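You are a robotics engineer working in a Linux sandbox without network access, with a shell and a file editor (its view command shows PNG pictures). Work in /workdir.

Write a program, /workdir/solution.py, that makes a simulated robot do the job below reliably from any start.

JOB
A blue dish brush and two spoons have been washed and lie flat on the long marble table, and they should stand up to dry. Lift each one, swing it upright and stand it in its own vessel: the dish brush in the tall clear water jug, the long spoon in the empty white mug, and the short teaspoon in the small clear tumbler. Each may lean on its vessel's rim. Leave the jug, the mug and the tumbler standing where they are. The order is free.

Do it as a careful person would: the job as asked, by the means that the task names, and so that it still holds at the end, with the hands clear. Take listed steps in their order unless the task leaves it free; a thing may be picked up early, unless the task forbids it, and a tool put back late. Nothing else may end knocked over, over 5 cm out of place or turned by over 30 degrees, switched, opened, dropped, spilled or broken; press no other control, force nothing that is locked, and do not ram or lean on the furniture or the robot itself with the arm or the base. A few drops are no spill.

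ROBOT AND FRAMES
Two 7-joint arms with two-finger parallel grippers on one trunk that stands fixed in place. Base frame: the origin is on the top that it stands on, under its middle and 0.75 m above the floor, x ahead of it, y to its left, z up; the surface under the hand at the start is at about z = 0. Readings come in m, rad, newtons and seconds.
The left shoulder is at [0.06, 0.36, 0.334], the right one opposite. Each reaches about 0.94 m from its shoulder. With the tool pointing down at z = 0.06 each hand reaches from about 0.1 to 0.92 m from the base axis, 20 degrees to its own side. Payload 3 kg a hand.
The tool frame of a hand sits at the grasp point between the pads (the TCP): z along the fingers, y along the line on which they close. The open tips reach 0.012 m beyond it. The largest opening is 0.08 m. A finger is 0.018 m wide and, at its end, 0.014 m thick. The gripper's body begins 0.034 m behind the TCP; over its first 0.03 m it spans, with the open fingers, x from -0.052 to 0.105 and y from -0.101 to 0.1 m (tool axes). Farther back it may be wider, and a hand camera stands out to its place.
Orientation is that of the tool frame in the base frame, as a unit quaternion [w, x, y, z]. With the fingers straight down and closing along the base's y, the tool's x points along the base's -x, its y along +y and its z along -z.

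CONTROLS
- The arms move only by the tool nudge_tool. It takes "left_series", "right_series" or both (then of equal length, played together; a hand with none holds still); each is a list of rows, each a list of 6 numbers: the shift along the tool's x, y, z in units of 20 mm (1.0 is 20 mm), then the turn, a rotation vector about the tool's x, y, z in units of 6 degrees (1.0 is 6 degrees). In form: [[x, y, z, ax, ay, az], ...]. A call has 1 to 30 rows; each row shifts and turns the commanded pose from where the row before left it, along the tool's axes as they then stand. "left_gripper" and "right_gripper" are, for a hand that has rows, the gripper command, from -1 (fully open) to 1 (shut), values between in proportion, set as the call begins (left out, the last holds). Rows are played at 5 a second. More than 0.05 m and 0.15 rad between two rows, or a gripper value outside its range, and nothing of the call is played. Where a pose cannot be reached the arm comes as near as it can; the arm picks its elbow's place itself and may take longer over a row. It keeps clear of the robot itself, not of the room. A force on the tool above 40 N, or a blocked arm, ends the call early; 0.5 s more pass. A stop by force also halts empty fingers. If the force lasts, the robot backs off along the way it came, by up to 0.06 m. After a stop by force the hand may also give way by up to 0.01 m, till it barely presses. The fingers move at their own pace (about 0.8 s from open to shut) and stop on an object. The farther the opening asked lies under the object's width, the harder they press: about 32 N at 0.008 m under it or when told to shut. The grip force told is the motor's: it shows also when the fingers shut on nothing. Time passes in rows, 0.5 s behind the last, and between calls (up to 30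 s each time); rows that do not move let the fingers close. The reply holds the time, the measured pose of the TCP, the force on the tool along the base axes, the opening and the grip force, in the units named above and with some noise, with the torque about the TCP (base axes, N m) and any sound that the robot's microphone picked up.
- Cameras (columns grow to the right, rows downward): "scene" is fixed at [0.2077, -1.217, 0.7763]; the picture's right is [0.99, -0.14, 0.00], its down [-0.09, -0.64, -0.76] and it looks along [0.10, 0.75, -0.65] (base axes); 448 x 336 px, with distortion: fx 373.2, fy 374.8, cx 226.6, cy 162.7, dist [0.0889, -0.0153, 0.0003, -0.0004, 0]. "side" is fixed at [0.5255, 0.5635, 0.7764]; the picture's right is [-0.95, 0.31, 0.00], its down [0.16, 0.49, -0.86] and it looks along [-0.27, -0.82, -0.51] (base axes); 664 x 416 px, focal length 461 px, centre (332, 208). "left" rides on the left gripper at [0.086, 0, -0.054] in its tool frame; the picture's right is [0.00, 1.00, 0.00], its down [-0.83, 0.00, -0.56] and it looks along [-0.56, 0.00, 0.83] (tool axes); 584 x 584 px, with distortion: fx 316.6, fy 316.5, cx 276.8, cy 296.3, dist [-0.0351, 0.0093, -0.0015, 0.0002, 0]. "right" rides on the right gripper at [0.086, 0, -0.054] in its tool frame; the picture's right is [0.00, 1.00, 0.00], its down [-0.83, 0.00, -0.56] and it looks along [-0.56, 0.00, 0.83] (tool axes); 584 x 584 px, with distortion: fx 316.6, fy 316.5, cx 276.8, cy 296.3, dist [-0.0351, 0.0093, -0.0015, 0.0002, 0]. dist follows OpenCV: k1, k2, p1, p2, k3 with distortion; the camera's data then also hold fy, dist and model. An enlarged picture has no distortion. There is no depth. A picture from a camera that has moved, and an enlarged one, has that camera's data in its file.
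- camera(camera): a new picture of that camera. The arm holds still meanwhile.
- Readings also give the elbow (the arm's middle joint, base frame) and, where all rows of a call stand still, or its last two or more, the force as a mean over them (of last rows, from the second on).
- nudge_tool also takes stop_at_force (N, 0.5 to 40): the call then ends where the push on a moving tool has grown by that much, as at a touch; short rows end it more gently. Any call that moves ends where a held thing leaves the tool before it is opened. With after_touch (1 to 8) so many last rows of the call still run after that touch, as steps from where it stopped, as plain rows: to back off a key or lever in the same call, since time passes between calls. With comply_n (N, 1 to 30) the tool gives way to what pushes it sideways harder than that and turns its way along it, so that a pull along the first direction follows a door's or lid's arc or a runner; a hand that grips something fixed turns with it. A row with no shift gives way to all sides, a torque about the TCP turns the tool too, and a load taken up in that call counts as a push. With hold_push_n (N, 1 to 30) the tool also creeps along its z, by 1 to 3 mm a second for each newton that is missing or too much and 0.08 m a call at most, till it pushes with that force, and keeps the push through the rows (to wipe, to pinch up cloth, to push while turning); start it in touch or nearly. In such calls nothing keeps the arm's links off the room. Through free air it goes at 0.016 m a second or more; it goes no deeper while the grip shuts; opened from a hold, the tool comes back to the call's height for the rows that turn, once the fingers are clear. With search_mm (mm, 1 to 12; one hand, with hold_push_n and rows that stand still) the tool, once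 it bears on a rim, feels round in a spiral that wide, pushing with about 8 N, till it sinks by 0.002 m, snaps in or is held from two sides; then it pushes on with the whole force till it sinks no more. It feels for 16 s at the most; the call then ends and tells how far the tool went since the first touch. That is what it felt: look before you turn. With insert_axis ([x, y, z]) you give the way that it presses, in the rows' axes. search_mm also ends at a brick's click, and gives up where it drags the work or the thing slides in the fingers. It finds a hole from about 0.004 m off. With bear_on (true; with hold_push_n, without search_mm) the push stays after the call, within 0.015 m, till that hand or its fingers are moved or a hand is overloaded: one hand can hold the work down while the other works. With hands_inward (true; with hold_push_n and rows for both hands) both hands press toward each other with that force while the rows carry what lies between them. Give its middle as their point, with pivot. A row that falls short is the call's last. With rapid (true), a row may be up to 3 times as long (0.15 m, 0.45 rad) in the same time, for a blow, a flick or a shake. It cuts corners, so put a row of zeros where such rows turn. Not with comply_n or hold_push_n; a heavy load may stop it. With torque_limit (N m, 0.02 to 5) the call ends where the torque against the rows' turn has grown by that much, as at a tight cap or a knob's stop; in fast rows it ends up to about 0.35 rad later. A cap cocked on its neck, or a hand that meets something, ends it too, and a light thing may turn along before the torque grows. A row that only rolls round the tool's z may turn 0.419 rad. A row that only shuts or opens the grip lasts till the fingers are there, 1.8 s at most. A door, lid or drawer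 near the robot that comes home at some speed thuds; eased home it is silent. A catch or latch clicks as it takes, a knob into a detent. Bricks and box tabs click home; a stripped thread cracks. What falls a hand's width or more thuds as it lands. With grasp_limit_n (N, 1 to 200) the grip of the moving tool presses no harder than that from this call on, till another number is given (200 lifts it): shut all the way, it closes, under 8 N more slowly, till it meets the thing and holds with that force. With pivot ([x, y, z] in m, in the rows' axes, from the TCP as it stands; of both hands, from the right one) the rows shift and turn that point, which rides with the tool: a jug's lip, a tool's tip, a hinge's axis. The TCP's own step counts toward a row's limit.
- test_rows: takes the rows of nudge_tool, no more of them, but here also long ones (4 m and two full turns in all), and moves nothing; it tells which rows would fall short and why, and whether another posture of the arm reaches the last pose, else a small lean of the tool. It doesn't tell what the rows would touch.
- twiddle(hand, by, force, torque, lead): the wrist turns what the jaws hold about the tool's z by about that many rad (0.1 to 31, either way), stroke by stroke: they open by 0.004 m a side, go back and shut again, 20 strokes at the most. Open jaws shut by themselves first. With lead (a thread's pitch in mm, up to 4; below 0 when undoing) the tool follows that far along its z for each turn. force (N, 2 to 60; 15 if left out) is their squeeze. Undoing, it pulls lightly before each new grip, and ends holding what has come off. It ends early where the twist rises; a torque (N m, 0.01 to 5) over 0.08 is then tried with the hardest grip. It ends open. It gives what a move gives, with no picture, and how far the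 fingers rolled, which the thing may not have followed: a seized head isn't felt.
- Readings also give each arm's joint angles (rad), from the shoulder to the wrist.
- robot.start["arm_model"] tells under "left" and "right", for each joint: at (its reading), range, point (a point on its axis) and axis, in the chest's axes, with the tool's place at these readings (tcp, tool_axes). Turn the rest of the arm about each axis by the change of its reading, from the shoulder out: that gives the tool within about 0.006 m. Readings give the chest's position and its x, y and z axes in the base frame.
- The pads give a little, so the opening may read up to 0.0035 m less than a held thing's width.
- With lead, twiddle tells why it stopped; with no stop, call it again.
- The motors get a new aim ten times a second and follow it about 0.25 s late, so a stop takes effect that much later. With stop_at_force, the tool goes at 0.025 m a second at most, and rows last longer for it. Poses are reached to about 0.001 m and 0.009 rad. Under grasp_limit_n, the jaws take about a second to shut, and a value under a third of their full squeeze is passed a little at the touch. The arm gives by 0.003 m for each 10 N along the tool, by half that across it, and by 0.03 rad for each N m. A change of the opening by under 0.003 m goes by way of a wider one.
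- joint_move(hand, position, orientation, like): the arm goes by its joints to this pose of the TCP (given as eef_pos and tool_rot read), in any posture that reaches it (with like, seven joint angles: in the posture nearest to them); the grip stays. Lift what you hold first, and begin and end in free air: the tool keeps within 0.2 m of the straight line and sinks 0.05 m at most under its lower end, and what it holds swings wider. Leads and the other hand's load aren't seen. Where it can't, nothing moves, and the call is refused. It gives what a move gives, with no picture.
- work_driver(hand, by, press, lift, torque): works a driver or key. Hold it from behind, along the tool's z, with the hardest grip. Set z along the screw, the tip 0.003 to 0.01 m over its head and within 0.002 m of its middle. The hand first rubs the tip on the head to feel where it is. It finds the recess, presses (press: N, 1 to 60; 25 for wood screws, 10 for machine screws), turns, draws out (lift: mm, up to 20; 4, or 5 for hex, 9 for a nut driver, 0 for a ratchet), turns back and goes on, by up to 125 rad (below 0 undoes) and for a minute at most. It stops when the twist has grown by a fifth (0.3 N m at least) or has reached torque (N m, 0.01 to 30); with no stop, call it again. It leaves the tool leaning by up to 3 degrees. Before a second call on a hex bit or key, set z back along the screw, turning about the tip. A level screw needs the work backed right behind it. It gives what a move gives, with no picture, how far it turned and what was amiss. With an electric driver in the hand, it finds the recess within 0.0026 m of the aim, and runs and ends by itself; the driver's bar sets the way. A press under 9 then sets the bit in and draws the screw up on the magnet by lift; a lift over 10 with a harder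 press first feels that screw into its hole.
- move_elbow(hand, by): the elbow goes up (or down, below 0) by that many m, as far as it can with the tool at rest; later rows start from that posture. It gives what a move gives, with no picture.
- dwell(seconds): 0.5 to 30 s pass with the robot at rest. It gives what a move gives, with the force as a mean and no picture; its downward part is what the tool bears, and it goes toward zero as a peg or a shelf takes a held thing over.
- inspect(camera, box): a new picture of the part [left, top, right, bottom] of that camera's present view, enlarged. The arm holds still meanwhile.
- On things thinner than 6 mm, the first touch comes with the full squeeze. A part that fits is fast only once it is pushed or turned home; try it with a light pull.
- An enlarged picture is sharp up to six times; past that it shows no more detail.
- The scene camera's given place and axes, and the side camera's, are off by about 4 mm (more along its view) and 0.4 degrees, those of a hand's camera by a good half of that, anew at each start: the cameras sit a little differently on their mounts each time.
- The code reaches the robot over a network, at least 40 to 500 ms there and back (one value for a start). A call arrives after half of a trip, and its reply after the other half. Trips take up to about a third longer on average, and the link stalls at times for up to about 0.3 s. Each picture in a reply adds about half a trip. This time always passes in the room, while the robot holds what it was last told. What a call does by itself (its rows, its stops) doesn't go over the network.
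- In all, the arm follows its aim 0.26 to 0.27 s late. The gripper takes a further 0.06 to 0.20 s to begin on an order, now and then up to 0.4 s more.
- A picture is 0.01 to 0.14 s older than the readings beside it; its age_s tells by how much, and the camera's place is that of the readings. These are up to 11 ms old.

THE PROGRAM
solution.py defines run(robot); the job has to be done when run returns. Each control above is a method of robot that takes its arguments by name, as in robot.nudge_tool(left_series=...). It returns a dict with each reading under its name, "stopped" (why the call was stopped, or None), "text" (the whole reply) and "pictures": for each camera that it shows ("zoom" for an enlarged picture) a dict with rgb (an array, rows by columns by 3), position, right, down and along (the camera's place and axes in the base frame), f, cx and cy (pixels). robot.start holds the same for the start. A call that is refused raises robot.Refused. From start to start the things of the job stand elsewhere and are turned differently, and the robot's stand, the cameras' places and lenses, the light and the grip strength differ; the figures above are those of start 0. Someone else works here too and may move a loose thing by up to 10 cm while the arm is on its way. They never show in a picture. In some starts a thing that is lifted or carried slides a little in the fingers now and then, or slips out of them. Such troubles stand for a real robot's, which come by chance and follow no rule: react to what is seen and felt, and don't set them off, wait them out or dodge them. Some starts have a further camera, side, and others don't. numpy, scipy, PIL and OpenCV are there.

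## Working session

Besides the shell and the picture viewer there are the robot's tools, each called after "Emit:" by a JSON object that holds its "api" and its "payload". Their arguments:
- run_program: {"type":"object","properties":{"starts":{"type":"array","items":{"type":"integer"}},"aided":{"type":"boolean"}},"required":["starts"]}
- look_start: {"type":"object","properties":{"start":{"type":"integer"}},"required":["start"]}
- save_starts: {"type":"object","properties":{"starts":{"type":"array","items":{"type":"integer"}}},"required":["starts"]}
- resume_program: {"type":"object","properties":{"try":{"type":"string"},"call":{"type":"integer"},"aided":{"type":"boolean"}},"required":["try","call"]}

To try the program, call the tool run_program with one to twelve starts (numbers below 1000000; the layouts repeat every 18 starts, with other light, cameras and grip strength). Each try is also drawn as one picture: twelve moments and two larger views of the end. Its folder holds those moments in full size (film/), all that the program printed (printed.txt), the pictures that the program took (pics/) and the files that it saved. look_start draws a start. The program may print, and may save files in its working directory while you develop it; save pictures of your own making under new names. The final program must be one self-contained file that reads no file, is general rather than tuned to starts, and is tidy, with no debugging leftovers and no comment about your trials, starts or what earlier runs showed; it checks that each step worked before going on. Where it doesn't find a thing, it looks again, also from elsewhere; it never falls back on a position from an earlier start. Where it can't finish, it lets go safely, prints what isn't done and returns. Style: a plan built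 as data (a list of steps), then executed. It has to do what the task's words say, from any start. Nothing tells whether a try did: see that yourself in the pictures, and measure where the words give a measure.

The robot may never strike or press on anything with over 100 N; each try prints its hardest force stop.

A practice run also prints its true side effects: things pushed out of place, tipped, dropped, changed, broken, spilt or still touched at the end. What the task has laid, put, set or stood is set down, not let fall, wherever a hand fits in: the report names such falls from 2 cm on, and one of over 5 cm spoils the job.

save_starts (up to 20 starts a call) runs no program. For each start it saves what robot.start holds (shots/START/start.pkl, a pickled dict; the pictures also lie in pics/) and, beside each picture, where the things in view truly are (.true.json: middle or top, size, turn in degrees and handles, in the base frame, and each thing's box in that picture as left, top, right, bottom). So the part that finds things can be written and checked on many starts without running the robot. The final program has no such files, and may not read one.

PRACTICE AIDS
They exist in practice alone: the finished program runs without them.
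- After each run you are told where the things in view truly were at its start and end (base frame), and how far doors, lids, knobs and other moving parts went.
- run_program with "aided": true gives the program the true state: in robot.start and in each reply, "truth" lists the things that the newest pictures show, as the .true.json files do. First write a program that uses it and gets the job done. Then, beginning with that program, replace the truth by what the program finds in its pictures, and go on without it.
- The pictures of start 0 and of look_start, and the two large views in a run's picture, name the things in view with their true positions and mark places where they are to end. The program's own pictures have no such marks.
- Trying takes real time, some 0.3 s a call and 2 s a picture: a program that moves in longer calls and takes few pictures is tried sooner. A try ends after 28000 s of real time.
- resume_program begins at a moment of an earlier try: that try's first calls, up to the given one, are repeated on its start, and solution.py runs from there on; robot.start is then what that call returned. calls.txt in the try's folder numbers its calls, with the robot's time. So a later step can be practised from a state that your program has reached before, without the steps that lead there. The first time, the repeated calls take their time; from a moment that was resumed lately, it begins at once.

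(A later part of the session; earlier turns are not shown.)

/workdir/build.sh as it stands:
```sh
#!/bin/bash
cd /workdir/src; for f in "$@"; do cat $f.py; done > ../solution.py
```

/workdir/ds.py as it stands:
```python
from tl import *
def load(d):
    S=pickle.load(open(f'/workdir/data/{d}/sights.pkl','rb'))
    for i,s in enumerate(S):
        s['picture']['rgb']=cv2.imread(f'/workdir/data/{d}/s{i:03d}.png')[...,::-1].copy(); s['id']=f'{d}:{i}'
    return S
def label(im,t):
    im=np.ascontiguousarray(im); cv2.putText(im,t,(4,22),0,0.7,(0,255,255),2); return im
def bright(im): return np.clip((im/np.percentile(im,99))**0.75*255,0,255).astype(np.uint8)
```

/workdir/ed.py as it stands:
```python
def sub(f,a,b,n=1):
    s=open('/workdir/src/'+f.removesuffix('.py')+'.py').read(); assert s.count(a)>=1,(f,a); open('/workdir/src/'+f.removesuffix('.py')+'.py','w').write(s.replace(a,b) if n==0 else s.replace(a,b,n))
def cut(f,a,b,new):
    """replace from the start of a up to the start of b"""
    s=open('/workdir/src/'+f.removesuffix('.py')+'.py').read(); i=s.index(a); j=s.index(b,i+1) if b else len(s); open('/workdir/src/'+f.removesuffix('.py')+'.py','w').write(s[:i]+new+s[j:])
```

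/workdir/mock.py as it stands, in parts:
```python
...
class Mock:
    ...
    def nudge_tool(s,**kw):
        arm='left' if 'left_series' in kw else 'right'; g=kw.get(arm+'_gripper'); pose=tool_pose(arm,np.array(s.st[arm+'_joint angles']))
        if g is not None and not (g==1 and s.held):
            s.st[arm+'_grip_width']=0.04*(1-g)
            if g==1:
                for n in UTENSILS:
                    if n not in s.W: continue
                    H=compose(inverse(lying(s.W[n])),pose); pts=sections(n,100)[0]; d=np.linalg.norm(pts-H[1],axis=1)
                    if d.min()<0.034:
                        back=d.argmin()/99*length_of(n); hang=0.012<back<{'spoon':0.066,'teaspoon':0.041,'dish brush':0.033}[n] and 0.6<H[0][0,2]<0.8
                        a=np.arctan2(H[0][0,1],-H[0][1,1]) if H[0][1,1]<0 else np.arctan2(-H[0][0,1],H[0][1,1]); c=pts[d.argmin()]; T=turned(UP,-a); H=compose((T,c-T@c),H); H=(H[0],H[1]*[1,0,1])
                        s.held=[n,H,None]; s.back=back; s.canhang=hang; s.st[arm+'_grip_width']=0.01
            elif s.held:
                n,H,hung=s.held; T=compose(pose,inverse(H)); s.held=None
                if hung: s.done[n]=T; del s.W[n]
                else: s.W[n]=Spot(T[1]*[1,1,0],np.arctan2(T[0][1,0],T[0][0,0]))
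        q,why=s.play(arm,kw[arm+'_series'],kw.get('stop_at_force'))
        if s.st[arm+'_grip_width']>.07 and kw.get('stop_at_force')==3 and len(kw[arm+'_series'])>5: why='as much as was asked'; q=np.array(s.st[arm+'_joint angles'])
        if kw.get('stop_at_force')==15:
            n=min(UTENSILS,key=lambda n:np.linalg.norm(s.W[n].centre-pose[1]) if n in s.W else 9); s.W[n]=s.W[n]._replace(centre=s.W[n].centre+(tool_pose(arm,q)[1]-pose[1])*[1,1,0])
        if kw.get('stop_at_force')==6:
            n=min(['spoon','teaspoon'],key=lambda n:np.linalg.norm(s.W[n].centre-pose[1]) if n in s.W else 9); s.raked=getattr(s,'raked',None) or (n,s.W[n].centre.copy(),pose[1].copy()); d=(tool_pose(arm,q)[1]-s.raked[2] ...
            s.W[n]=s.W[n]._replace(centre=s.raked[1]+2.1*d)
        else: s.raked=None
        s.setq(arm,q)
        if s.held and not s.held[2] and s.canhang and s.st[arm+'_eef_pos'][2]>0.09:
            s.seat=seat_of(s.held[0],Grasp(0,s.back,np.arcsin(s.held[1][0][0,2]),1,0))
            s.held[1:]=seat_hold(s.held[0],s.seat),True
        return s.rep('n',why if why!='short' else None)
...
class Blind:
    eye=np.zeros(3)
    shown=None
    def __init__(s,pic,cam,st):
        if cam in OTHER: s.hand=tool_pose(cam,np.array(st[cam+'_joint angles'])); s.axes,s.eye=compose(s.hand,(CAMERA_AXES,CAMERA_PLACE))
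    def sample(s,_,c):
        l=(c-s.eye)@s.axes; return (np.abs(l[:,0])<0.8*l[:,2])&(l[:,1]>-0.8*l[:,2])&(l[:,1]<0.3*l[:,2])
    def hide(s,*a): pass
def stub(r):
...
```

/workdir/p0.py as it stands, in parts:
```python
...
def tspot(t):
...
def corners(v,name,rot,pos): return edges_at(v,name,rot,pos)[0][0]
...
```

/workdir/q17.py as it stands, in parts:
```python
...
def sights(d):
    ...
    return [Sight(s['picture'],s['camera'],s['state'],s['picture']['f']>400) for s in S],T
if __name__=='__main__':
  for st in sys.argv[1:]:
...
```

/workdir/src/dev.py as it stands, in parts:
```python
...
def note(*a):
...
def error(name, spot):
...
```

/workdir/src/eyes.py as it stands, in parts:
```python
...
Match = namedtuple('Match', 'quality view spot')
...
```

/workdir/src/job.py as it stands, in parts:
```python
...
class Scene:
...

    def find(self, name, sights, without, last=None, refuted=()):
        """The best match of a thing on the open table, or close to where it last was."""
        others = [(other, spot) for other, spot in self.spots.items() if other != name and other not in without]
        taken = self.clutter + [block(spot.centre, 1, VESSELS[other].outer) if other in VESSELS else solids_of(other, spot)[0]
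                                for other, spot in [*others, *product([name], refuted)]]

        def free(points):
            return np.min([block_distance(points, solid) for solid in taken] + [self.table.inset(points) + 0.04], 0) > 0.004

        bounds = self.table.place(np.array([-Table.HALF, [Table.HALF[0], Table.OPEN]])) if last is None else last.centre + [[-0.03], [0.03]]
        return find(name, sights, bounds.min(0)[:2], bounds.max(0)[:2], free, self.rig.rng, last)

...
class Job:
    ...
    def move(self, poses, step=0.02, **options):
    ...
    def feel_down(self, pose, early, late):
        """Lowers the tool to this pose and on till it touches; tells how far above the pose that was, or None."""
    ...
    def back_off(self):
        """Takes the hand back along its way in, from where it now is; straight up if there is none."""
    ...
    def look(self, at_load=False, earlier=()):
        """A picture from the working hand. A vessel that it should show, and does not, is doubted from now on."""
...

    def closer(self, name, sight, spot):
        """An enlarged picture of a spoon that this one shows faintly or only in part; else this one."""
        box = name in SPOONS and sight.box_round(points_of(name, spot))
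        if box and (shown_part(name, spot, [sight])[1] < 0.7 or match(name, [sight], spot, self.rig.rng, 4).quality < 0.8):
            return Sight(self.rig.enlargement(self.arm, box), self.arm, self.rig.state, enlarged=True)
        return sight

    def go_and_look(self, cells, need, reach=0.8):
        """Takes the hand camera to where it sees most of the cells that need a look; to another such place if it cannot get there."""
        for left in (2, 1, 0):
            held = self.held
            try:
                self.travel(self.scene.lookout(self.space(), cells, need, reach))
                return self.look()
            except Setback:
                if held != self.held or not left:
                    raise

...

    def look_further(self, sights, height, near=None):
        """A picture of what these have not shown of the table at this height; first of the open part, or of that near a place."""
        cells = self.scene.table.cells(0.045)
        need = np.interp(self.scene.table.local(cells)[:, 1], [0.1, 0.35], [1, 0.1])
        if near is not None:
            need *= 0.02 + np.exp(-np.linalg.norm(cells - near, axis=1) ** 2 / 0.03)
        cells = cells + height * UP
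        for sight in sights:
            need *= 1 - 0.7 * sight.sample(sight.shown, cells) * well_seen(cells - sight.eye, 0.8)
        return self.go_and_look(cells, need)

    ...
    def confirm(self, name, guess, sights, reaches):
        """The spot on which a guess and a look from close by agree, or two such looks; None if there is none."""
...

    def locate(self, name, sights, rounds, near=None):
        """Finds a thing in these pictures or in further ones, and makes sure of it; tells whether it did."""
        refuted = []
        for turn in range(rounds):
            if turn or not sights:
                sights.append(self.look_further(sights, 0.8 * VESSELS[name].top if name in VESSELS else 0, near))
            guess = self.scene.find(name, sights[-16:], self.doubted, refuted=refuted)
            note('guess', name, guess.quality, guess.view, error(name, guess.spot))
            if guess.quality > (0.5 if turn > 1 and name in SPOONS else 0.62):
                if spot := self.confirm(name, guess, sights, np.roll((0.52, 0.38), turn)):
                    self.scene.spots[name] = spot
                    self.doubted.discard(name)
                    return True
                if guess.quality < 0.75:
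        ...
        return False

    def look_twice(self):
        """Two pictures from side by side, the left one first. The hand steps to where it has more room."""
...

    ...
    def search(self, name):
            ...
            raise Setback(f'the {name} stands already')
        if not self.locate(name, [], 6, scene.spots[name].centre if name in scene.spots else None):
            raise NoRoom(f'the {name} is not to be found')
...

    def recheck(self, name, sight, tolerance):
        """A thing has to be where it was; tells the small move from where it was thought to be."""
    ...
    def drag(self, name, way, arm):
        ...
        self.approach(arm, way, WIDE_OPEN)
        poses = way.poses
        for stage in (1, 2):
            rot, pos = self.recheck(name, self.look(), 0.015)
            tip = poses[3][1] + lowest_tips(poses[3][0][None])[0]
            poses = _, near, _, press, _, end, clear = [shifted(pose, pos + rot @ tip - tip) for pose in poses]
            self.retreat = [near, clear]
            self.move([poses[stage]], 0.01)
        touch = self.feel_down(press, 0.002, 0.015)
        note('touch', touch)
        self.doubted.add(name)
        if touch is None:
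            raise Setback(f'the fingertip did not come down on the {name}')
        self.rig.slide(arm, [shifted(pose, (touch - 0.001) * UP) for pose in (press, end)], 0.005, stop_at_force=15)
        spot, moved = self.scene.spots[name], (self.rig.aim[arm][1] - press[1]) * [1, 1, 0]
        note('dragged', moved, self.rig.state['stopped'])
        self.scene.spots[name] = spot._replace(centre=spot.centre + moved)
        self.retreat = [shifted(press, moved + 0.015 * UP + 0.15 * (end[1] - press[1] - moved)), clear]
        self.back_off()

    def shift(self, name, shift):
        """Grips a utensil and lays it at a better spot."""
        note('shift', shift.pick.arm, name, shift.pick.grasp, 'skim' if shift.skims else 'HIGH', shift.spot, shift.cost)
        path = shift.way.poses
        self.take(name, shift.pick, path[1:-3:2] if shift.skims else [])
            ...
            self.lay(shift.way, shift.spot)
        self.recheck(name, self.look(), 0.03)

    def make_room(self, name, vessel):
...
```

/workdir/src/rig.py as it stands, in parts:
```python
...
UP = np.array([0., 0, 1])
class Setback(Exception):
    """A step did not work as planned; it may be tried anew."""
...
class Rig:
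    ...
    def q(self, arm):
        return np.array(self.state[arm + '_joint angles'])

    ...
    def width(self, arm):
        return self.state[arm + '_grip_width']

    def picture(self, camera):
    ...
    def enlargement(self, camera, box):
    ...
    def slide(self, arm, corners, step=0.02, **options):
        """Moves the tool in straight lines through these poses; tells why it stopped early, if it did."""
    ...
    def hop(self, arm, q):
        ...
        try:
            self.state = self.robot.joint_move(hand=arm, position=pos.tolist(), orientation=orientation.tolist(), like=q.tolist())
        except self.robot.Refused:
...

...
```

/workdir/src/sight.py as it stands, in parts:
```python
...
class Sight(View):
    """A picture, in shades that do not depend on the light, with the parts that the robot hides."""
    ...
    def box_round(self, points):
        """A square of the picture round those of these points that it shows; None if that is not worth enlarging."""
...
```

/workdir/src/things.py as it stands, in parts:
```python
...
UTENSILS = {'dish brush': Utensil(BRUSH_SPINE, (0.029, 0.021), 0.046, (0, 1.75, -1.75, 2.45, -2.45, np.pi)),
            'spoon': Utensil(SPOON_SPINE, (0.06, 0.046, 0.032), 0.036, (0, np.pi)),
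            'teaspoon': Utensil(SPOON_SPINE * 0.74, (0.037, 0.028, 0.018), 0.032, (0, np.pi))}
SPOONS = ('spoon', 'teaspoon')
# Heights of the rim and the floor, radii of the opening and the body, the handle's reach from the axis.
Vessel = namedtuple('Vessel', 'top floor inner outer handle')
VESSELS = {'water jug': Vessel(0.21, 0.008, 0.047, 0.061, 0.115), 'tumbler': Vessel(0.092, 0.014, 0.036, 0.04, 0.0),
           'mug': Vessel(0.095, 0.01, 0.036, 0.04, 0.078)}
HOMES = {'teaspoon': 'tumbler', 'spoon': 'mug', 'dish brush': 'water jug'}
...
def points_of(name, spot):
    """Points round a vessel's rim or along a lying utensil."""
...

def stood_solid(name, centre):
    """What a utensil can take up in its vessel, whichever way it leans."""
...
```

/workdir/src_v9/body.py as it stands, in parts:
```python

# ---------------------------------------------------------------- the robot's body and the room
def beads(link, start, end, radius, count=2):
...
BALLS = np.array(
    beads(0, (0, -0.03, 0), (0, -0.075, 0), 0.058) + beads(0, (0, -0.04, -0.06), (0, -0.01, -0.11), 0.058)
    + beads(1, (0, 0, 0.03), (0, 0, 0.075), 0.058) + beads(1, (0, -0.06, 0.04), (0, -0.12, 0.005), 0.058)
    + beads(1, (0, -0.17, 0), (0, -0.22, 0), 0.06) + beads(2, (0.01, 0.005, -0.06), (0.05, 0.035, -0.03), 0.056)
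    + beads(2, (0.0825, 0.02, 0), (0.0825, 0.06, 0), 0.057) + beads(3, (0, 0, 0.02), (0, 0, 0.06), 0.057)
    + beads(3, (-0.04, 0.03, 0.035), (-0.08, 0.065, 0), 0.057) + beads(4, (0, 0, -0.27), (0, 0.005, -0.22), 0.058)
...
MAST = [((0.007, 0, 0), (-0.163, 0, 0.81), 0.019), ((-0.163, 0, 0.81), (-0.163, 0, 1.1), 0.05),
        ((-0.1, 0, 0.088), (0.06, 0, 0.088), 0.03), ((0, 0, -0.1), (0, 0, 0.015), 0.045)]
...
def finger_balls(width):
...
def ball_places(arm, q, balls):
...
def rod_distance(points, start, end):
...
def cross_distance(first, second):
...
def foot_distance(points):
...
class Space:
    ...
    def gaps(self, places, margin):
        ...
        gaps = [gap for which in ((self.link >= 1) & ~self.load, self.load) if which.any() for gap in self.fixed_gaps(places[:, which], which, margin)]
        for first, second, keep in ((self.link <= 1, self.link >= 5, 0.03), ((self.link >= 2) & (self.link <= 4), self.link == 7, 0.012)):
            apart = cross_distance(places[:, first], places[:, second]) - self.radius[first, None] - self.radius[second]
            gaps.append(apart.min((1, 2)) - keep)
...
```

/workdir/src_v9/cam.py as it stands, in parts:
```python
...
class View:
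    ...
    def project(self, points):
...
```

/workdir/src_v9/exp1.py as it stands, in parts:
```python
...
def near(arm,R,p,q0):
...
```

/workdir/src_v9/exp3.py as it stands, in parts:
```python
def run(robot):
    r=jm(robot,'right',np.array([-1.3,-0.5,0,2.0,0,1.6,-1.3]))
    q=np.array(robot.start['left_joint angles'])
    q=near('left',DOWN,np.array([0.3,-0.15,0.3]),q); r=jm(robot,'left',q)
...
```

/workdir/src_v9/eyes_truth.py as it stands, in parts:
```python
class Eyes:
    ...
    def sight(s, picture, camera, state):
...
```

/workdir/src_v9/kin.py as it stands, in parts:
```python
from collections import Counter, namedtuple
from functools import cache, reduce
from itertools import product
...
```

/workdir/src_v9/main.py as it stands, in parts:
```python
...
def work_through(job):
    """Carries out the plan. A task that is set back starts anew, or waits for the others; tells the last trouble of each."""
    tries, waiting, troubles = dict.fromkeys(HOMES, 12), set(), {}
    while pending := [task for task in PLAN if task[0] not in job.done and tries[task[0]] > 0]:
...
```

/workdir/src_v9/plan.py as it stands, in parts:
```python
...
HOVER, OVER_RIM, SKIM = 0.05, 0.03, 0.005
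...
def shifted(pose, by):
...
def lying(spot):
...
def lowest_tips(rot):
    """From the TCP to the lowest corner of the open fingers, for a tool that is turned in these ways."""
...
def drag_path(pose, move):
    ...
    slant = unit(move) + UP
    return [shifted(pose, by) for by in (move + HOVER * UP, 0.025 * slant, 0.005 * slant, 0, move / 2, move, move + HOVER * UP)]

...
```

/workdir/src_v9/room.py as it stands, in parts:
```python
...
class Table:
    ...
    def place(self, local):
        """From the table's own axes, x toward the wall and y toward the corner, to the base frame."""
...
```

```bash
cd /workdir && cat > q24.py <<'E'
from p0 import *
import glob,json
np.set_printoptions(precision=3,suppress=True,linewidth=200)
def rep(arm,q,w):
    B=np.vstack([BALLS,finger_balls(w)]); P=ball_places(arm,q,B)[0]; L=B[:,0]; r=B[:,4]; D=cross_distance(P,P)-r-r[:,None]; out={}
    for a in range(5):
        for b in range(a+3,8): out['%d-%d'%(a,b)]=D[np.ix_(L==a,L==b)].min()
    for b in range(3,8):
        out['foot%d'%b]=(foot_distance(P)-r)[L==b].min(); out['mast%d'%b]=min((rod_distance(P,s,e)-t-r)[L==b].min() for s,e,t in MAST)
    return out
if __name__=='__main__':
  lo={}
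  for f in sorted(glob.glob('runs/03[0-5]_start*/log.jsonl')+glob.glob('runs/02[789]_start*/log.jsonl')):
    E=[json.loads(l) for l in open(f)]; st=None
    for i,e in enumerate(E):
        if 'reply' in e and 'left_joint angles' in e['reply']:
            st=e['reply']
            if e['call']=='joint_move':
                a=e['kw']['hand']
                for k,v in rep(a,np.array(st[a+'_joint angles']),st[a+'_grip_width']).items(): lo.setdefault(k,[]).append(v)
        if 'refused' in e and i+1<len(E) and "robot's body" in E[i+1].get('reply',{}).get('text',''):
            a=e['kw']['hand']; o=rep(a,np.array(e['kw']['like']),st[a+'_grip_width']); print(f[5:17],e['n'],'q4 %.2f'%e['kw']['like'][3],[(k,round(float(v),3)) for k,v in sorted(o.items(),key=lambda x:x[1])[:4]])
  for k,v in lo.items():
    if min(v)<0.05: print(k,len(v),np.sort(v)[[0,2,10,50]])
E
OMP_NUM_THREADS=1 python3 q24.py
```

```text
027_start31/ 63 q4 2.84 [('1-4', 0.007), ('4-7', 0.046), ('mast7', 0.054), ('1-5', 0.097)]
034_start163 52 q4 2.87 [('1-4', -0.002), ('mast7', 0.035), ('4-7', 0.04), ('mast6', 0.052)]
034_start163 53 q4 2.83 [('1-4', 0.008), ('4-7', 0.038), ('mast5', 0.05), ('mast7', 0.058)]
035_start207 74 q4 2.84 [('0-4', 0.005), ('foot7', 0.048), ('4-7', 0.056), ('1-4', 0.075)]
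035_start207 97 q4 2.88 [('1-4', 0.008), ('foot7', 0.044), ('4-7', 0.051), ('0-4', 0.079)]
035_start207 102 q4 2.84 [('1-4', 0.004), ('4-7', 0.038), ('foot7', 0.086), ('1-5', 0.094)]
0-4 8170 [0.009 0.016 0.025 0.052]
0-5 8170 [0.038 0.044 0.055 0.084]
0-7 8170 [0.031 0.032 0.035 0.051]
1-4 8170 [0.014 0.02  0.026 0.044]
1-5 8170 [0.028 0.038 0.046 0.079]
1-7 8170 [0.031 0.031 0.036 0.047]
4-7 8170 [0.011 0.026 0.026 0.026]
mast3 8170 [0.042 0.049 0.055 0.071]
mast4 8170 [0.034 0.037 0.046 0.054]
mast5 8170 [0.014 0.019 0.031 0.044]
foot6 8170 [0.035 0.036 0.041 0.062]
mast6 8170 [0.035 0.036 0.041 0.05 ]
foot7 8170 [0.012 0.013 0.019 0.029]
mast7 8170 [0.012 0.014 0.021 0.028]
```

```bash
cd /workdir && cat > q25.py <<'E'
from p0 import *
ims=[]; name='teaspoon'
for a in sys.argv[1:]:
    if a in UTENSILS or a in VESSELS: name=a; continue
    if '_' in a: S=load(a); d=a; continue
    s=S[int(a)]; v=Sight(s['picture'],s['camera'],s['state'],s['picture']['f']>330); im=bright(v.rgb).copy(); im[v.shown==0]=im[v.shown==0]*0.75
    R,p=lying(tspot(s['truth'][name])); cv2.polylines(im,[v.project(corners(v,name,R[None],p[None])).round().astype(np.int32)],True,(0,255,0),1)
    ims.append(label(cv2.resize(im,(420,420),interpolation=cv2.INTER_AREA),d+':'+a))
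while len(ims)%3 and len(ims)>3: ims.append(0*ims[0])
cv2.imwrite('/tmp/a.png',np.vstack([np.hstack(ims[i:i+3]) for i in range(0,len(ims),3)])[...,::-1])
E
OMP_NUM_THREADS=1 python3 q25.py 035_218 7 8 18
```

```text
(no output)
```

View /tmp/a.png

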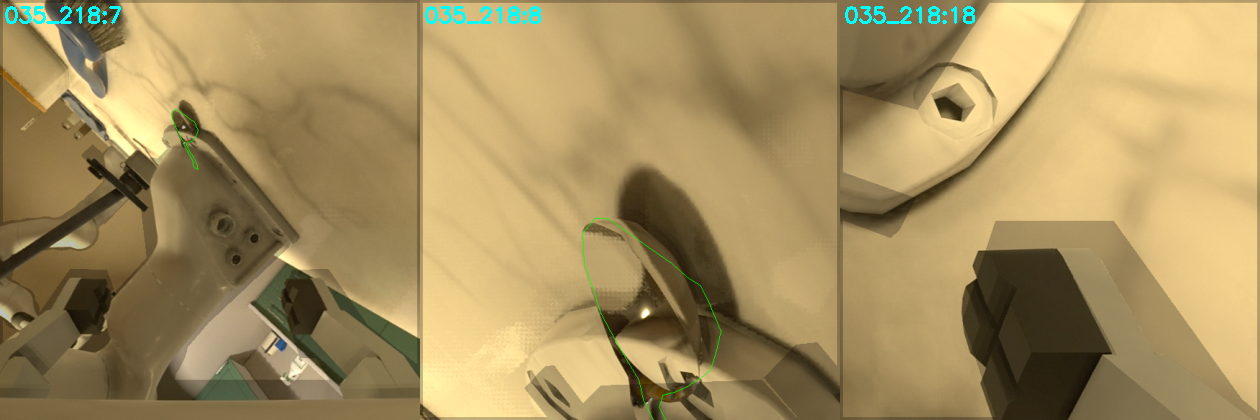

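```bash
cd /workdir && cat src/head.py src/room.py && cat > e_.py <<'E'
from ed import *
sub('body','''        for first, second, keep in ((self.link <= 1, self.link >= 5, 0.03), ((self.link >= 2) & (self.link <= 4), self.link == 7, 0.012)):
''','''        shoulder, middle = self.link <= 1, (self.link >= 2) & (self.link <= 4)
        for first, second, keep in ((shoulder, self.link >= 5, 0.03), (shoulder, self.link == 4, 0.015), (middle, self.link == 7, 0.012)):
''')
sub('plan','0.005 * slant, 0, move / 2, move, move + HOVER * UP)]','0.005 * slant, *np.outer([0, 0.12, 0.25, 0.5, 1], move), move + HOVER * UP)]')
sub('things',"SPOONS = ('spoon', 'teaspoon')\n","")
sub('things','''def stood_solid''','''def by_foot(name, spot):
    """Whether this is a spoon that lies at an arm's foot, in its shade or partly under it."""
    return name in ('spoon', 'teaspoon') and foot_distance(points_of(name, spot) + 0.05 * UP).min() < 0.015


def stood_solid''')
cut('job','    def closer(self','    def go_and_look','''    def closer(self, name, sight, spot):
        """An enlarged picture of a spoon at an arm's foot, where it shows faintly or only in part; else this picture."""
        box = by_foot(name, spot) and sight.box_round(points_of(name, spot))
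        return Sight(self.rig.enlargement(self.arm, box), self.arm, self.rig.state, enlarged=True) if box else sight

''')
sub('job','''    def find(self, name, sights, without, last=None, refuted=()):
        """The best match of a thing on the open table, or close to where it last was."""''','''    def find(self, name, sights, without, last, within=0.03, refuted=()):
        """The best match of a thing this close to where it last was, or else on the open table."""''')
sub('job','last.centre + [[-0.03], [0.03]]','last.centre + [[-within], [within]]')
cut('job','    def locate(self','    def look_twice','''    def locate(self, name, sights, rounds, last=None):
        """Finds a thing in these pictures or in further ones, first near where it last was, and makes sure of it; tells whether it did."""
        refuted = []
        for turn in range(rounds):
            if last and not turn:
                guess = Match(0.65, 1, last)
            else:
                if turn or not sights:
                    sights.append(self.look_further(sights, 0.8 * VESSELS[name].top if name in VESSELS else 0, last))
                guess = self.scene.find(name, sights[-16:], self.doubted, last if turn < 4 else None, 0.16, refuted)
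            note('guess', name, guess.quality, guess.view, error(name, guess.spot))
            if guess.quality > 0.62 or guess.quality > 0.5 and by_foot(name, guess.spot):
                if spot := self.confirm(name, guess, sights, np.roll((0.52, 0.38), turn)):
                    self.scene.spots[name] = spot
                    self.doubted.discard(name)
                    return True
                if guess.quality < 0.75 and guess.spot is not last:
                    refuted.append(guess.spot)
        return False

''')
sub('job','''def look_further(self, sights, height, near=None):
        """A picture of what these have not shown of the table at this height; first of the open part, or of that near a place."""''','''def look_further(self, sights, height, near=None):
        """A picture of what these have not shown of the table at this height; first of the open part, or of that near a spot."""''')
sub('job','''        if near is not None:
            need *= 0.02 + np.exp(-np.linalg.norm(cells - near, axis=1)''','''        if near:
            need *= 0.02 + np.exp(-np.linalg.norm(cells - near.centre, axis=1)''')
sub('job','self.locate(name, [], 6, scene.spots[name].centre if name in scene.spots else None)','self.locate(name, [], 8, scene.spots.get(name))')
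cut('job','        poses = way.poses\n        for stage','    def shift(self','''        poses = way.poses
        for stage in (1, 2):
            rot, pos = self.recheck(name, self.look(), 0.015)
            tip = poses[3][1] + lowest_tips(poses[3][0][None])[0]
            poses = _, near, _, press, *_, end, clear = [shifted(pose, pos + rot @ tip - tip) for pose in poses]
            self.retreat = [near, clear]
            self.move([poses[stage]], 0.01)
        touch = self.feel_down(press, 0.002, 0.015)
        note('touch', touch)
        if touch is None or not self.rig.state['stopped']:
            raise Setback(f'the fingertip did not come down on the {name}')
        for high in touch + np.array([-0.001, -0.0002, 0.0006]):
            moved = (self.rig.aim[arm][1] - press[1]) * [1, 1, 0]
            if not self.rig.slide(arm, [shifted(press, moved + high * UP), shifted(end, high * UP)], 0.005, stop_at_force=18):
                break
        spot, moved = self.scene.spots[name], (self.rig.aim[arm][1] - press[1]) * [1, 1, 0]
        note('dragged', moved, high - touch, self.rig.state['stopped'])
        self.scene.spots[name] = spot._replace(centre=spot.centre + moved)
        self.doubted.add(name)
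        self.retreat = [shifted(press, 0.85 * moved + 0.15 * (end[1] - press[1]) + 0.015 * UP), clear]
        self.back_off()

''')
sub('job','''        self.recheck(name, self.look(), 0.03)
''','''        with suppress(Setback):
            self.recheck(name, self.look(), 0.03)
''')
sub('head','from functools','from contextlib import suppress\nfrom functools')
sub('main','dict.fromkeys(HOMES, 12)','dict.fromkeys(HOMES, 16)')
E
python3 e_.py; grep -n "scene.find\|\.find(" src/job.py; cat src/head.py; head -12 src/kin.py
```

```text
"""Stands a dish brush, a spoon and a teaspoon up to dry, each in its own vessel.

The things are found by fitting their outlines to pictures from the hand cameras. A utensil is gripped near its handle's
end, swung upright over its vessel, let down till it is felt to touch the floor, and left leaning on the rim. One that
lies where it cannot be gripped like that is first moved into the open. The plan is at the end of the file.
"""
# ---------------------------------------------------------------- the table
class Table:
    """The table stands in a corner: one wall along its far side, the other beyond its left end."""
    HALF = np.array([0.38, 0.7])
    OPEN = 0.28  # from here on, the corner is crowded with other things

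    def __init__(self, centre):
        self.centre = np.array([centre[0], centre[1], 0.0])
        self.facing = 1.0 if centre[0] > 0 else -1.0
        corners = self.place(np.array([[-1.2, -1.2], self.HALF + [0.028, 0.15]]))
        self.bounds = corners.min(0), corners.max(0) + 0.95 * UP

    def place(self, local):
        """From the table's own axes, x toward the wall and y toward the corner, to the base frame."""
        return self.centre + self.facing * np.pad(np.asarray(local, float), [(0, 0)] * (np.ndim(local) - 1) + [(0, 1)])

    def local(self, points):
        return self.facing * (np.asarray(points) - self.centre)[..., :2]

    def inset(self, points):
        return (self.HALF - np.abs(self.local(points))).min(-1)

    def cells(self, size):
        x, y = (np.arange(size / 2 - half, half, size) for half in self.HALF)
        return self.place(np.stack(np.meshgrid(x, y), -1).reshape(-1, 2))


346:            found = self.scene.find(name, [sight], self.doubted, guess.spot)
366:                guess = self.scene.find(name, sights[-16:], self.doubted, last if turn < 4 else None, 0.16, refuted)
413:            quality, view, new = self.scene.find(name, [sight], self.doubted, old)
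"""Stands a dish brush, a spoon and a teaspoon up to dry, each in its own vessel.

The things are found by fitting their outlines to pictures from the hand cameras. A utensil is gripped near its handle's
end, swung upright over its vessel, let down till it is felt to touch the floor, and left leaning on the rim. One that
lies where it cannot be gripped like that is first moved into the open. The plan is at the end of the file.
"""
from collections import Counter, namedtuple
from functools import cache, reduce
from itertools import product

import cv2
import numpy as np
from scipy.optimize import least_squares
from scipy.sparse import csr_matrix
from scipy.sparse.csgraph import connected_components, dijkstra
from scipy.spatial.transform import Rotation

# ---------------------------------------------------------------- kinematicsTraceback (most recent call last):
  File "/workdir/e_.py", line 79, in <module>
    sub('head','from functools','from contextlib import suppress\nfrom functools')
    ~~~^^^^^^^^^^^^^^^^^^^^^^^^^^^^^^^^^^^^^^^^^^^^^^^^^^^^^^^^^^^^^^^^^^^^^^^^^^^
  File "/workdir/ed.py", line 2, in sub
    s=open('/workdir/src/'+f.removesuffix('.py')+'.py').read(); assert s.count(a)>=1,(f,a); open('/workdir/src/'+f.removesuffix('.py')+'.py','w').write(s.replace(a,b) if n==0 else s.replace(a,b,n))
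                                                                       ^^^^^^^^^^^^^
AssertionError: ('head', 'from functools')
```

```bash
cd /workdir && cat > e_.py <<'E'
from ed import *
sub('kin','from functools','from contextlib import suppress\nfrom functools')
sub('main','dict.fromkeys(HOMES, 12)','dict.fromkeys(HOMES, 16)')
sub('job','if turn or not sights:','if turn > bool(last) or not sights:')
E
python3 e_.py; sed -i "s/    def hide(s,\*a): pass/    def hide(s,*a): pass\n    def box_round(s,*a): pass/; s/kw.get('stop_at_force')==15/kw.get('stop_at_force')==18/" mock.py
export OMP_NUM_THREADS=1; (timeout 560 python3 mock.py 2 9 0 3 4 > /tmp/o1 2>&1 &) ; timeout 560 python3 mock.py 1 12 6 5 7 > /tmp/o2 2>&1; sleep 10; cat /tmp/o1 /tmp/o2 | cut -c1-420
```

```text
2 +++++++++a done 0 {'j': 33, 'c': 8} 1s  [] CRASH in survey   File "<string>", line 1668, in locate   File "<string>", line 1646, in confirm AttributeError: 'Blind' object has no attribute 'enlarged' 

9 +++++++++a done 0 {'j': 40, 'c': 8} 2s  [] CRASH in survey   File "<string>", line 1668, in locate   File "<string>", line 1646, in confirm AttributeError: 'Blind' object has no attribute 'enlarged' 

0 +++++++++a done 0 {'j': 24, 'c': 8} 0s  [] CRASH in survey   File "<string>", line 1668, in locate   File "<string>", line 1646, in confirm AttributeError: 'Blind' object has no attribute 'enlarged' 

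3 +++++++++a done 0 {'j': 29, 'c': 8} 0s  [] CRASH in survey   File "<string>", line 1668, in locate   File "<string>", line 1646, in confirm AttributeError: 'Blind' object has no attribute 'enlarged' 

4 +++++++++a done 0 {'j': 29, 'c': 8} 1s  [] CRASH in survey   File "<string>", line 1668, in locate   File "<string>", line 1646, in confirm AttributeError: 'Blind' object has no attribute 'enlarged' 

1 +++++++++a done 0 {'j': 31, 'c': 8} 1s  [] CRASH in survey   File "<string>", line 1668, in locate   File "<string>", line 1646, in confirm AttributeError: 'Blind' object has no attribute 'enlarged' 

12 +++++++++a done 0 {'j': 24, 'c': 8} 0s  [] CRASH in survey   File "<string>", line 1668, in locate   File "<string>", line 1646, in confirm AttributeError: 'Blind' object has no attribute 'enlarged' 

6 +++++++++a done 0 {'j': 32, 'c': 8} 1s  [] CRASH in survey   File "<string>", line 1668, in locate   File "<string>", line 1646, in confirm AttributeError: 'Blind' object has no attribute 'enlarged' 

5 +++++++++a done 0 {'j': 31, 'c': 8} 1s  [] CRASH in survey   File "<string>", line 1668, in locate   File "<string>", line 1646, in confirm AttributeError: 'Blind' object has no attribute 'enlarged' 

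7 +++++++++a done 0 {'j': 31, 'c': 8} 1s  [] CRASH in survey   File "<string>", line 1668, in locate   File "<string>", line 1646, in confirm AttributeError: 'Blind' object has no attribute 'enlarged' 
```

```bash
cd /workdir && sed -i "s/^    shown=None/    shown=enlarged=None/" mock.py; export OMP_NUM_THREADS=1; (timeout 560 python3 mock.py 2 9 0 3 4 > /tmp/o1 2>&1 &) ; timeout 560 python3 mock.py 1 12 6 5 7 > /tmp/o2 2>&1; sleep 10; cat /tmp/o1 /tmp/o2 | cut -c1-420
```

```text
2 ++++++++++++++++++a-a+b++++a-a-b-c-a-b+c++++a done 3 {'j': 173, 'c': 52, 'n': 91} 48s drag left teaspoon 7.203 [-0.06 0.443 0.024] [ 0.458 | dragged [0. 0.16 0. ] -0.001 None | shift left teaspoon (2.2, 0.067, -0.0, -1.0, 0.419)  | shift left spoon (2.73, 0.011, -0.175, 1.0, 0.209) s | shift left brush (0.37, 0.099, 0.175, -1.0, 0.0) HIG ['SETBACK there is no clear way for the left arm'] 
9 +++++++++++++++++++++++++++a done 3 {'j': 113, 'c': 55, 'n': 100} 39s drag left teaspoon 3.637 [0.004 0.514 0.037] [ 0.635 | dragged [-0.111 0.046 0. ] -0.001 None | shift left spoon (1.37, 0.076, 0.873, 1.0, 0.0) skim | shift left teaspoon (2.45, 0.067, 0.175, 1.0, 0.419) | shift left teaspoon (1.7, 0.018, 0.349, 1.0, 0.0) sk | shift left brush (0.62, 0.099, 0.349, -1.0, 0.0) ski ['SETBACK the teaspoon is better l
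0 +++++++++++++++++++++++a-a+b++++a done 3 {'j': 129, 'c': 49, 'n': 82} 30s shift left teaspoon (0.12, 0.056, 0.0, 1.0, 0.0) ski | shift left spoon (0.12, 0.076, -0.0, -1.0, 0.0) skim | shift right brush (0.37, 0.099, 0.175, 1.0, 0.0) ski [] 
3 ++++++++++++++++++++++a-a+b-a+b+++a done 3 {'j': 126, 'c': 46, 'n': 73} 33s shift right teaspoon (0.45, 0.067, 0.175, 1.0, 0.0)  | shift left brush (0.2, 0.119, 0.0, 1.0, 0.0) HIGH  ['SETBACK the teaspoon is better left till there is more room'] 
1 ++++++++++++++++++++++++++++a done 3 {'j': 138, 'c': 52, 'n': 89} 34s drag left teaspoon 7.063 [ 0.17 -0.284 0.018] [-0.24 | dragged [0.028 0.028 0. ] -0.001 None | shift left teaspoon (2.605, 0.008, 0.785, 1.0, 0.0)  | shift right spoon (0.37, 0.076, 0.175, 1.0, 0.0) ski | shift right brush (0.45, 0.119, -0.175, -1.0, 0.0) s [] 
12 +++++++++++++++++++++++a-a+b++++a done 3 {'j': 126, 'c': 52, 'n': 89} 33s drag right teaspoon 3.51 [-0.11 -0.266 0.029] [ 0.60 | dragged [0.085 0.085 0. ] -0.001 None | shift left teaspoon (0.2, 0.067, -0.0, -1.0, 0.0) sk | shift right spoon (1.73, 0.011, 0.175, 1.0, 0.0) ski | shift right brush (0.37, 0.099, 0.175, -1.0, 0.0) sk [] 
6 ++++++++++++++++a-a-b+c++++a-a+b++++a done 3 {'j': 134, 'c': 49, 'n': 81} 26s shift right teaspoon (2.17, 0.028, 0.873, 1.0, 0.0)  | shift left spoon (0.2, 0.091, -0.0, -1.0, 0.0) skim  | shift right brush (0.45, 0.119, 0.175, -1.0, 0.0) sk [] 
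5 +++++++++++++++++++++a-a-b+c++++a done 3 {'j': 116, 'c': 49, 'n': 81} 28s shift right teaspoon (0.945, 0.056, -0.576, -1.0, 0. | shift right spoon (0.12, 0.076, 0.0, 1.0, 0.0) skim  | shift left brush (0.62, 0.099, 0.349, -1.0, 0.0) ski [] 
7 ++++++++++++++++++++++++++a done 3 {'j': 109, 'c': 46, 'n': 71} 23s drag left spoon 2.283 [-0.026 -0.192 0.05 ] [-0.585  | dragged [0.111 0.046 0. ] -0.001 None | shift right brush (0.45, 0.119, 0.175, 1.0, 0.0) ski [] 
```

```bash
cd /workdir && ./build.sh kin cam body rig things plan room sight shapes eyes dev job main && python3 -c "import solution"
```

```text
(no output)
```

Emit:
{"api": "run_program", "payload": {"starts": [236,254,225,243,228,235,226,227], "aided": true}}

```text
start 236: the program ran to its end; ended at 2023 s after 1112 calls; force stops 1, the hardest at 40 N; side effects: none; picture: runs/036_start236/film.png
truly, at the start (base frame, m): dish brush middle [-0.19, 0.306, 0.02], turned 94.0 degrees; water jug middle [-0.296, 0.542, 0.105], turned 179.0 degrees; spoon middle [-0.021, 0.158, 0.009], turned 48.0 degrees; mug middle [-0.342, 0.391, 0.048], turned 8.0 degrees; teaspoon middle [-0.066, 0.366, 0.007], turned 129.0 degrees; tumbler middle [-0.467, 0.185, 0.046], turned -173.0 degrees
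truly, at the end (base frame, m): dish brush middle [-0.289, 0.56, 0.125], turned -53.0 degrees; water jug middle [-0.296, 0.542, 0.105], turned 179.0 degrees; spoon middle [-0.339, 0.405, 0.082], turned -144.0 degrees; mug middle [-0.342, 0.391, 0.048], turned 8.0 degrees; teaspoon middle [-0.475, 0.192, 0.068], turned -65.0 degrees; tumbler middle [-0.469, 0.181, 0.046], turned -173.0 degrees
The teaspoon stands in the tumbler.
The spoon stands in the mug.
The dish brush stands in the water jug.

start 254: the program ran to its end; ended at 807 s after 440 calls; force stops 0; side effects: none; picture: runs/036_start254/film.png
truly, at the start (base frame, m): dish brush middle [-0.19, 0.306, 0.02], turned 94.0 degrees; water jug middle [-0.296, 0.542, 0.105], turned 179.0 degrees; spoon middle [-0.021, 0.158, 0.009], turned 48.0 degrees; mug middle [-0.342, 0.391, 0.048], turned 8.0 degrees; teaspoon middle [-0.066, 0.366, 0.007], turned 129.0 degrees; tumbler middle [-0.467, 0.185, 0.046], turned -173.0 degrees
truly, at the end (base frame, m): dish brush middle [-0.263, 0.568, 0.126], turned -103.0 degrees; water jug middle [-0.296, 0.542, 0.105], turned 179.0 degrees; spoon middle [-0.339, 0.405, 0.083], turned -144.0 degrees; mug middle [-0.342, 0.391, 0.048], turned 8.0 degrees; teaspoon middle [-0.479, 0.189, 0.067], turned -16.0 degrees; tumbler middle [-0.467, 0.185, 0.046], turned -173.0 degrees
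The teaspoon stands in the tumbler.
The spoon stands in the mug.
The dish brush stands in the water jug.

start 225: the program ran to its end; ended at 705 s after 449 calls; force stops 0; side effects: none; picture: runs/036_start225/film.png
truly, at the start (base frame, m): dish brush middle [-0.132, 0.705, 0.02], turned 21.0 degrees; water jug middle [-0.535, 0.703, 0.105], turned -15.0 degrees; spoon middle [-0.005, 0.185, 0.009], turned 33.0 degrees; mug middle [-0.586, 0.548, 0.048], turned 94.0 degrees; teaspoon middle [-0.044, 0.425, 0.007], turned 77.0 degrees; tumbler middle [-0.28, 0.503, 0.046], turned 178.0 degrees
truly, at the end (base frame, m): dish brush middle [-0.534, 0.726, 0.127], turned -145.0 degrees; water jug middle [-0.535, 0.703, 0.105], turned -15.0 degrees; spoon middle [-0.603, 0.551, 0.083], turned -41.0 degrees; mug middle [-0.586, 0.548, 0.048], turned 94.0 degrees; teaspoon middle [-0.27, 0.496, 0.067], turned 142.0 degrees; tumbler middle [-0.28, 0.503, 0.046], turned 178.0 degrees
The teaspoon stands in the tumbler.
The spoon stands in the mug.
The dish brush stands in the water jug.

start 243: the program ran to its end; ended at 1009 s after 662 calls; force stops 0; side effects: none; picture: runs/036_start243/film.png
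truly, at the start (base frame, m): dish brush middle [-0.132, 0.705, 0.02], turned 21.0 degrees; water jug middle [-0.535, 0.703, 0.105], turned -15.0 degrees; spoon middle [-0.005, 0.185, 0.009], turned 33.0 degrees; mug middle [-0.586, 0.548, 0.048], turned 94.0 degrees; teaspoon middle [-0.044, 0.425, 0.007], turned 77.0 degrees; tumbler middle [-0.28, 0.503, 0.046], turned 178.0 degrees
truly, at the end (base frame, m): dish brush middle [-0.532, 0.713, 0.125], turned -168.0 degrees; water jug middle [-0.535, 0.703, 0.105], turned -15.0 degrees; spoon middle [-0.603, 0.55, 0.083], turned -48.0 degrees; mug middle [-0.586, 0.548, 0.048], turned 94.0 degrees; teaspoon middle [-0.268, 0.507, 0.067], turned -155.0 degrees; tumbler middle [-0.28, 0.503, 0.046], turned 178.0 degrees
The teaspoon stands in the tumbler.
Not done: the spoon is not in the mug, as the spoon is not to be found.
The dish brush stands in the water jug.

start 228: the program ran to its end; ended at 428 s after 280 calls; force stops 0; side effects: none; picture: runs/036_start228/film.png
truly, at the start (base frame, m): dish brush middle [0.215, -0.64, 0.02], turned -62.0 degrees; water jug middle [0.467, -0.603, 0.105], turned 69.0 degrees; spoon middle [0.147, 0.0, 0.009], turned -77.0 degrees; mug middle [0.58, -0.242, 0.048], turned -176.0 degrees; teaspoon middle [-0.036, -0.236, 0.007], turned 165.0 degrees; tumbler middle [0.384, -0.369, 0.046], turned -54.0 degrees; bamboo lid middle [0.41, -0.1, 0.085], turned -93.0 degrees; bamboo lid middle [0.585, -0.03, 0.085], turned -88.0 degrees; tissue middle [0.407, -0.1, 0.068]; tissue box middle [0.41, -0.1, 0.041], turned -93.0 degrees; tissue box middle [0.585, -0.03, 0.041], turned -88.0 degrees
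truly, at the end (base frame, m): dish brush middle [0.477, -0.612, 0.124], turned -147.0 degrees; water jug middle [0.467, -0.603, 0.105], turned 69.0 degrees; spoon middle [0.604, -0.267, 0.083], turned 95.0 degrees; mug middle [0.58, -0.242, 0.048], turned -176.0 degrees; teaspoon middle [0.392, -0.379, 0.067], turned 129.0 degrees; tumbler middle [0.384, -0.369, 0.046], turned -54.0 degrees
The teaspoon stands in the tumbler.
The spoon stands in the mug.
The dish brush stands in the water jug.

start 235: the program ran to its end; ended at 514 s after 352 calls; force stops 0; side effects: none; picture: runs/036_start235/film.png
truly, at the start (base frame, m): dish brush middle [0.141, -0.559, 0.02], turned -116.0 degrees; water jug middle [0.588, -0.756, 0.105], turned -164.0 degrees; spoon middle [0.085, -0.131, 0.009], turned 163.0 degrees; mug middle [0.611, -0.503, 0.048], turned -41.0 degrees; teaspoon middle [0.054, -0.277, 0.007], turned -176.0 degrees; tumbler middle [0.431, -0.384, 0.046], turned 12.0 degrees; bamboo lid middle [0.41, -0.2, 0.085], turned -93.0 degrees
truly, at the end (base frame, m): dish brush middle [0.587, -0.768, 0.127], turned 40.0 degrees; water jug middle [0.588, -0.756, 0.105], turned -164.0 degrees; spoon middle [0.612, -0.469, 0.083], turned -131.0 degrees; mug middle [0.611, -0.503, 0.048], turned -41.0 degrees; teaspoon middle [0.418, -0.383, 0.068], turned 6.0 degrees; tumbler middle [0.431, -0.384, 0.046], turned 12.0 degrees
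The teaspoon stands in the tumbler.
The spoon stands in the mug.
The dish brush stands in the water jug.

start 226: the program ran to its end; ended at 1264 s after 807 calls; force stops 0; side effects: spoon on the floor; picture: runs/036_start226/film.png
truly, at the start (base frame, m): dish brush middle [-0.019, -0.167, 0.02], turned -4.0 degrees; water jug middle [0.325, -0.279, 0.105], turned 178.0 degrees; spoon middle [0.009, 0.201, 0.009], turned 76.0 degrees; mug middle [0.522, -0.223, 0.048], turned 12.0 degrees; teaspoon middle [-0.112, 0.09, 0.007], turned 136.0 degrees; tumbler middle [0.289, -0.103, 0.046], turned -105.0 degrees
truly, at the end (base frame, m): dish brush middle [0.371, -0.296, 0.125], turned 156.0 degrees; water jug middle [0.325, -0.279, 0.105], turned 178.0 degrees; spoon middle [-0.002, 0.185, 0.009], turned 40.0 degrees; mug middle [0.522, -0.223, 0.048], turned 12.0 degrees; teaspoon middle [-0.323, -0.178, -0.743], turned -166.0 degrees; tumbler middle [0.289, -0.103, 0.046], turned -105.0 degrees; bamboo lid middle [0.485, 0.27, 0.085], turned -88.0 degrees
Not done: the teaspoon is not in the tumbler, as the teaspoon is not to be found.
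Not done: the spoon is not in the mug, as the left hand cannot follow its way.
The dish brush stands in the water jug.

start 227: the program ran to its end; ended at 1378 s after 878 calls; force stops 0; side effects: none; picture: runs/036_start227/film.png
truly, at the start (base frame, m): dish brush middle [-0.011, 0.722, 0.02], turned 19.0 degrees; water jug middle [-0.342, 0.799, 0.105], turned -81.0 degrees; spoon middle [-0.158, 0.26, 0.009], turned -163.0 degrees; mug middle [-0.534, 0.381, 0.048], turned -71.0 degrees; teaspoon middle [-0.053, 0.499, 0.007], turned -132.0 degrees; tumbler middle [-0.314, 0.519, 0.046], turned -6.0 degrees
truly, at the end (base frame, m): dish brush middle [-0.011, 0.722, 0.02], turned 19.0 degrees; water jug middle [-0.342, 0.799, 0.105], turned -81.0 degrees; spoon middle [-0.556, 0.376, 0.083], turned 56.0 degrees; mug middle [-0.534, 0.381, 0.048], turned -71.0 degrees; teaspoon middle [-0.053, 0.499, 0.007], turned -132.0 degrees; tumbler middle [-0.314, 0.519, 0.046], turned -6.0 degrees
Not done: the teaspoon is not in the tumbler, as the teaspoon is not to be found.
The spoon stands in the mug.
Not done: the dish brush is not in the water jug, as the dish brush is not to be found.
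```

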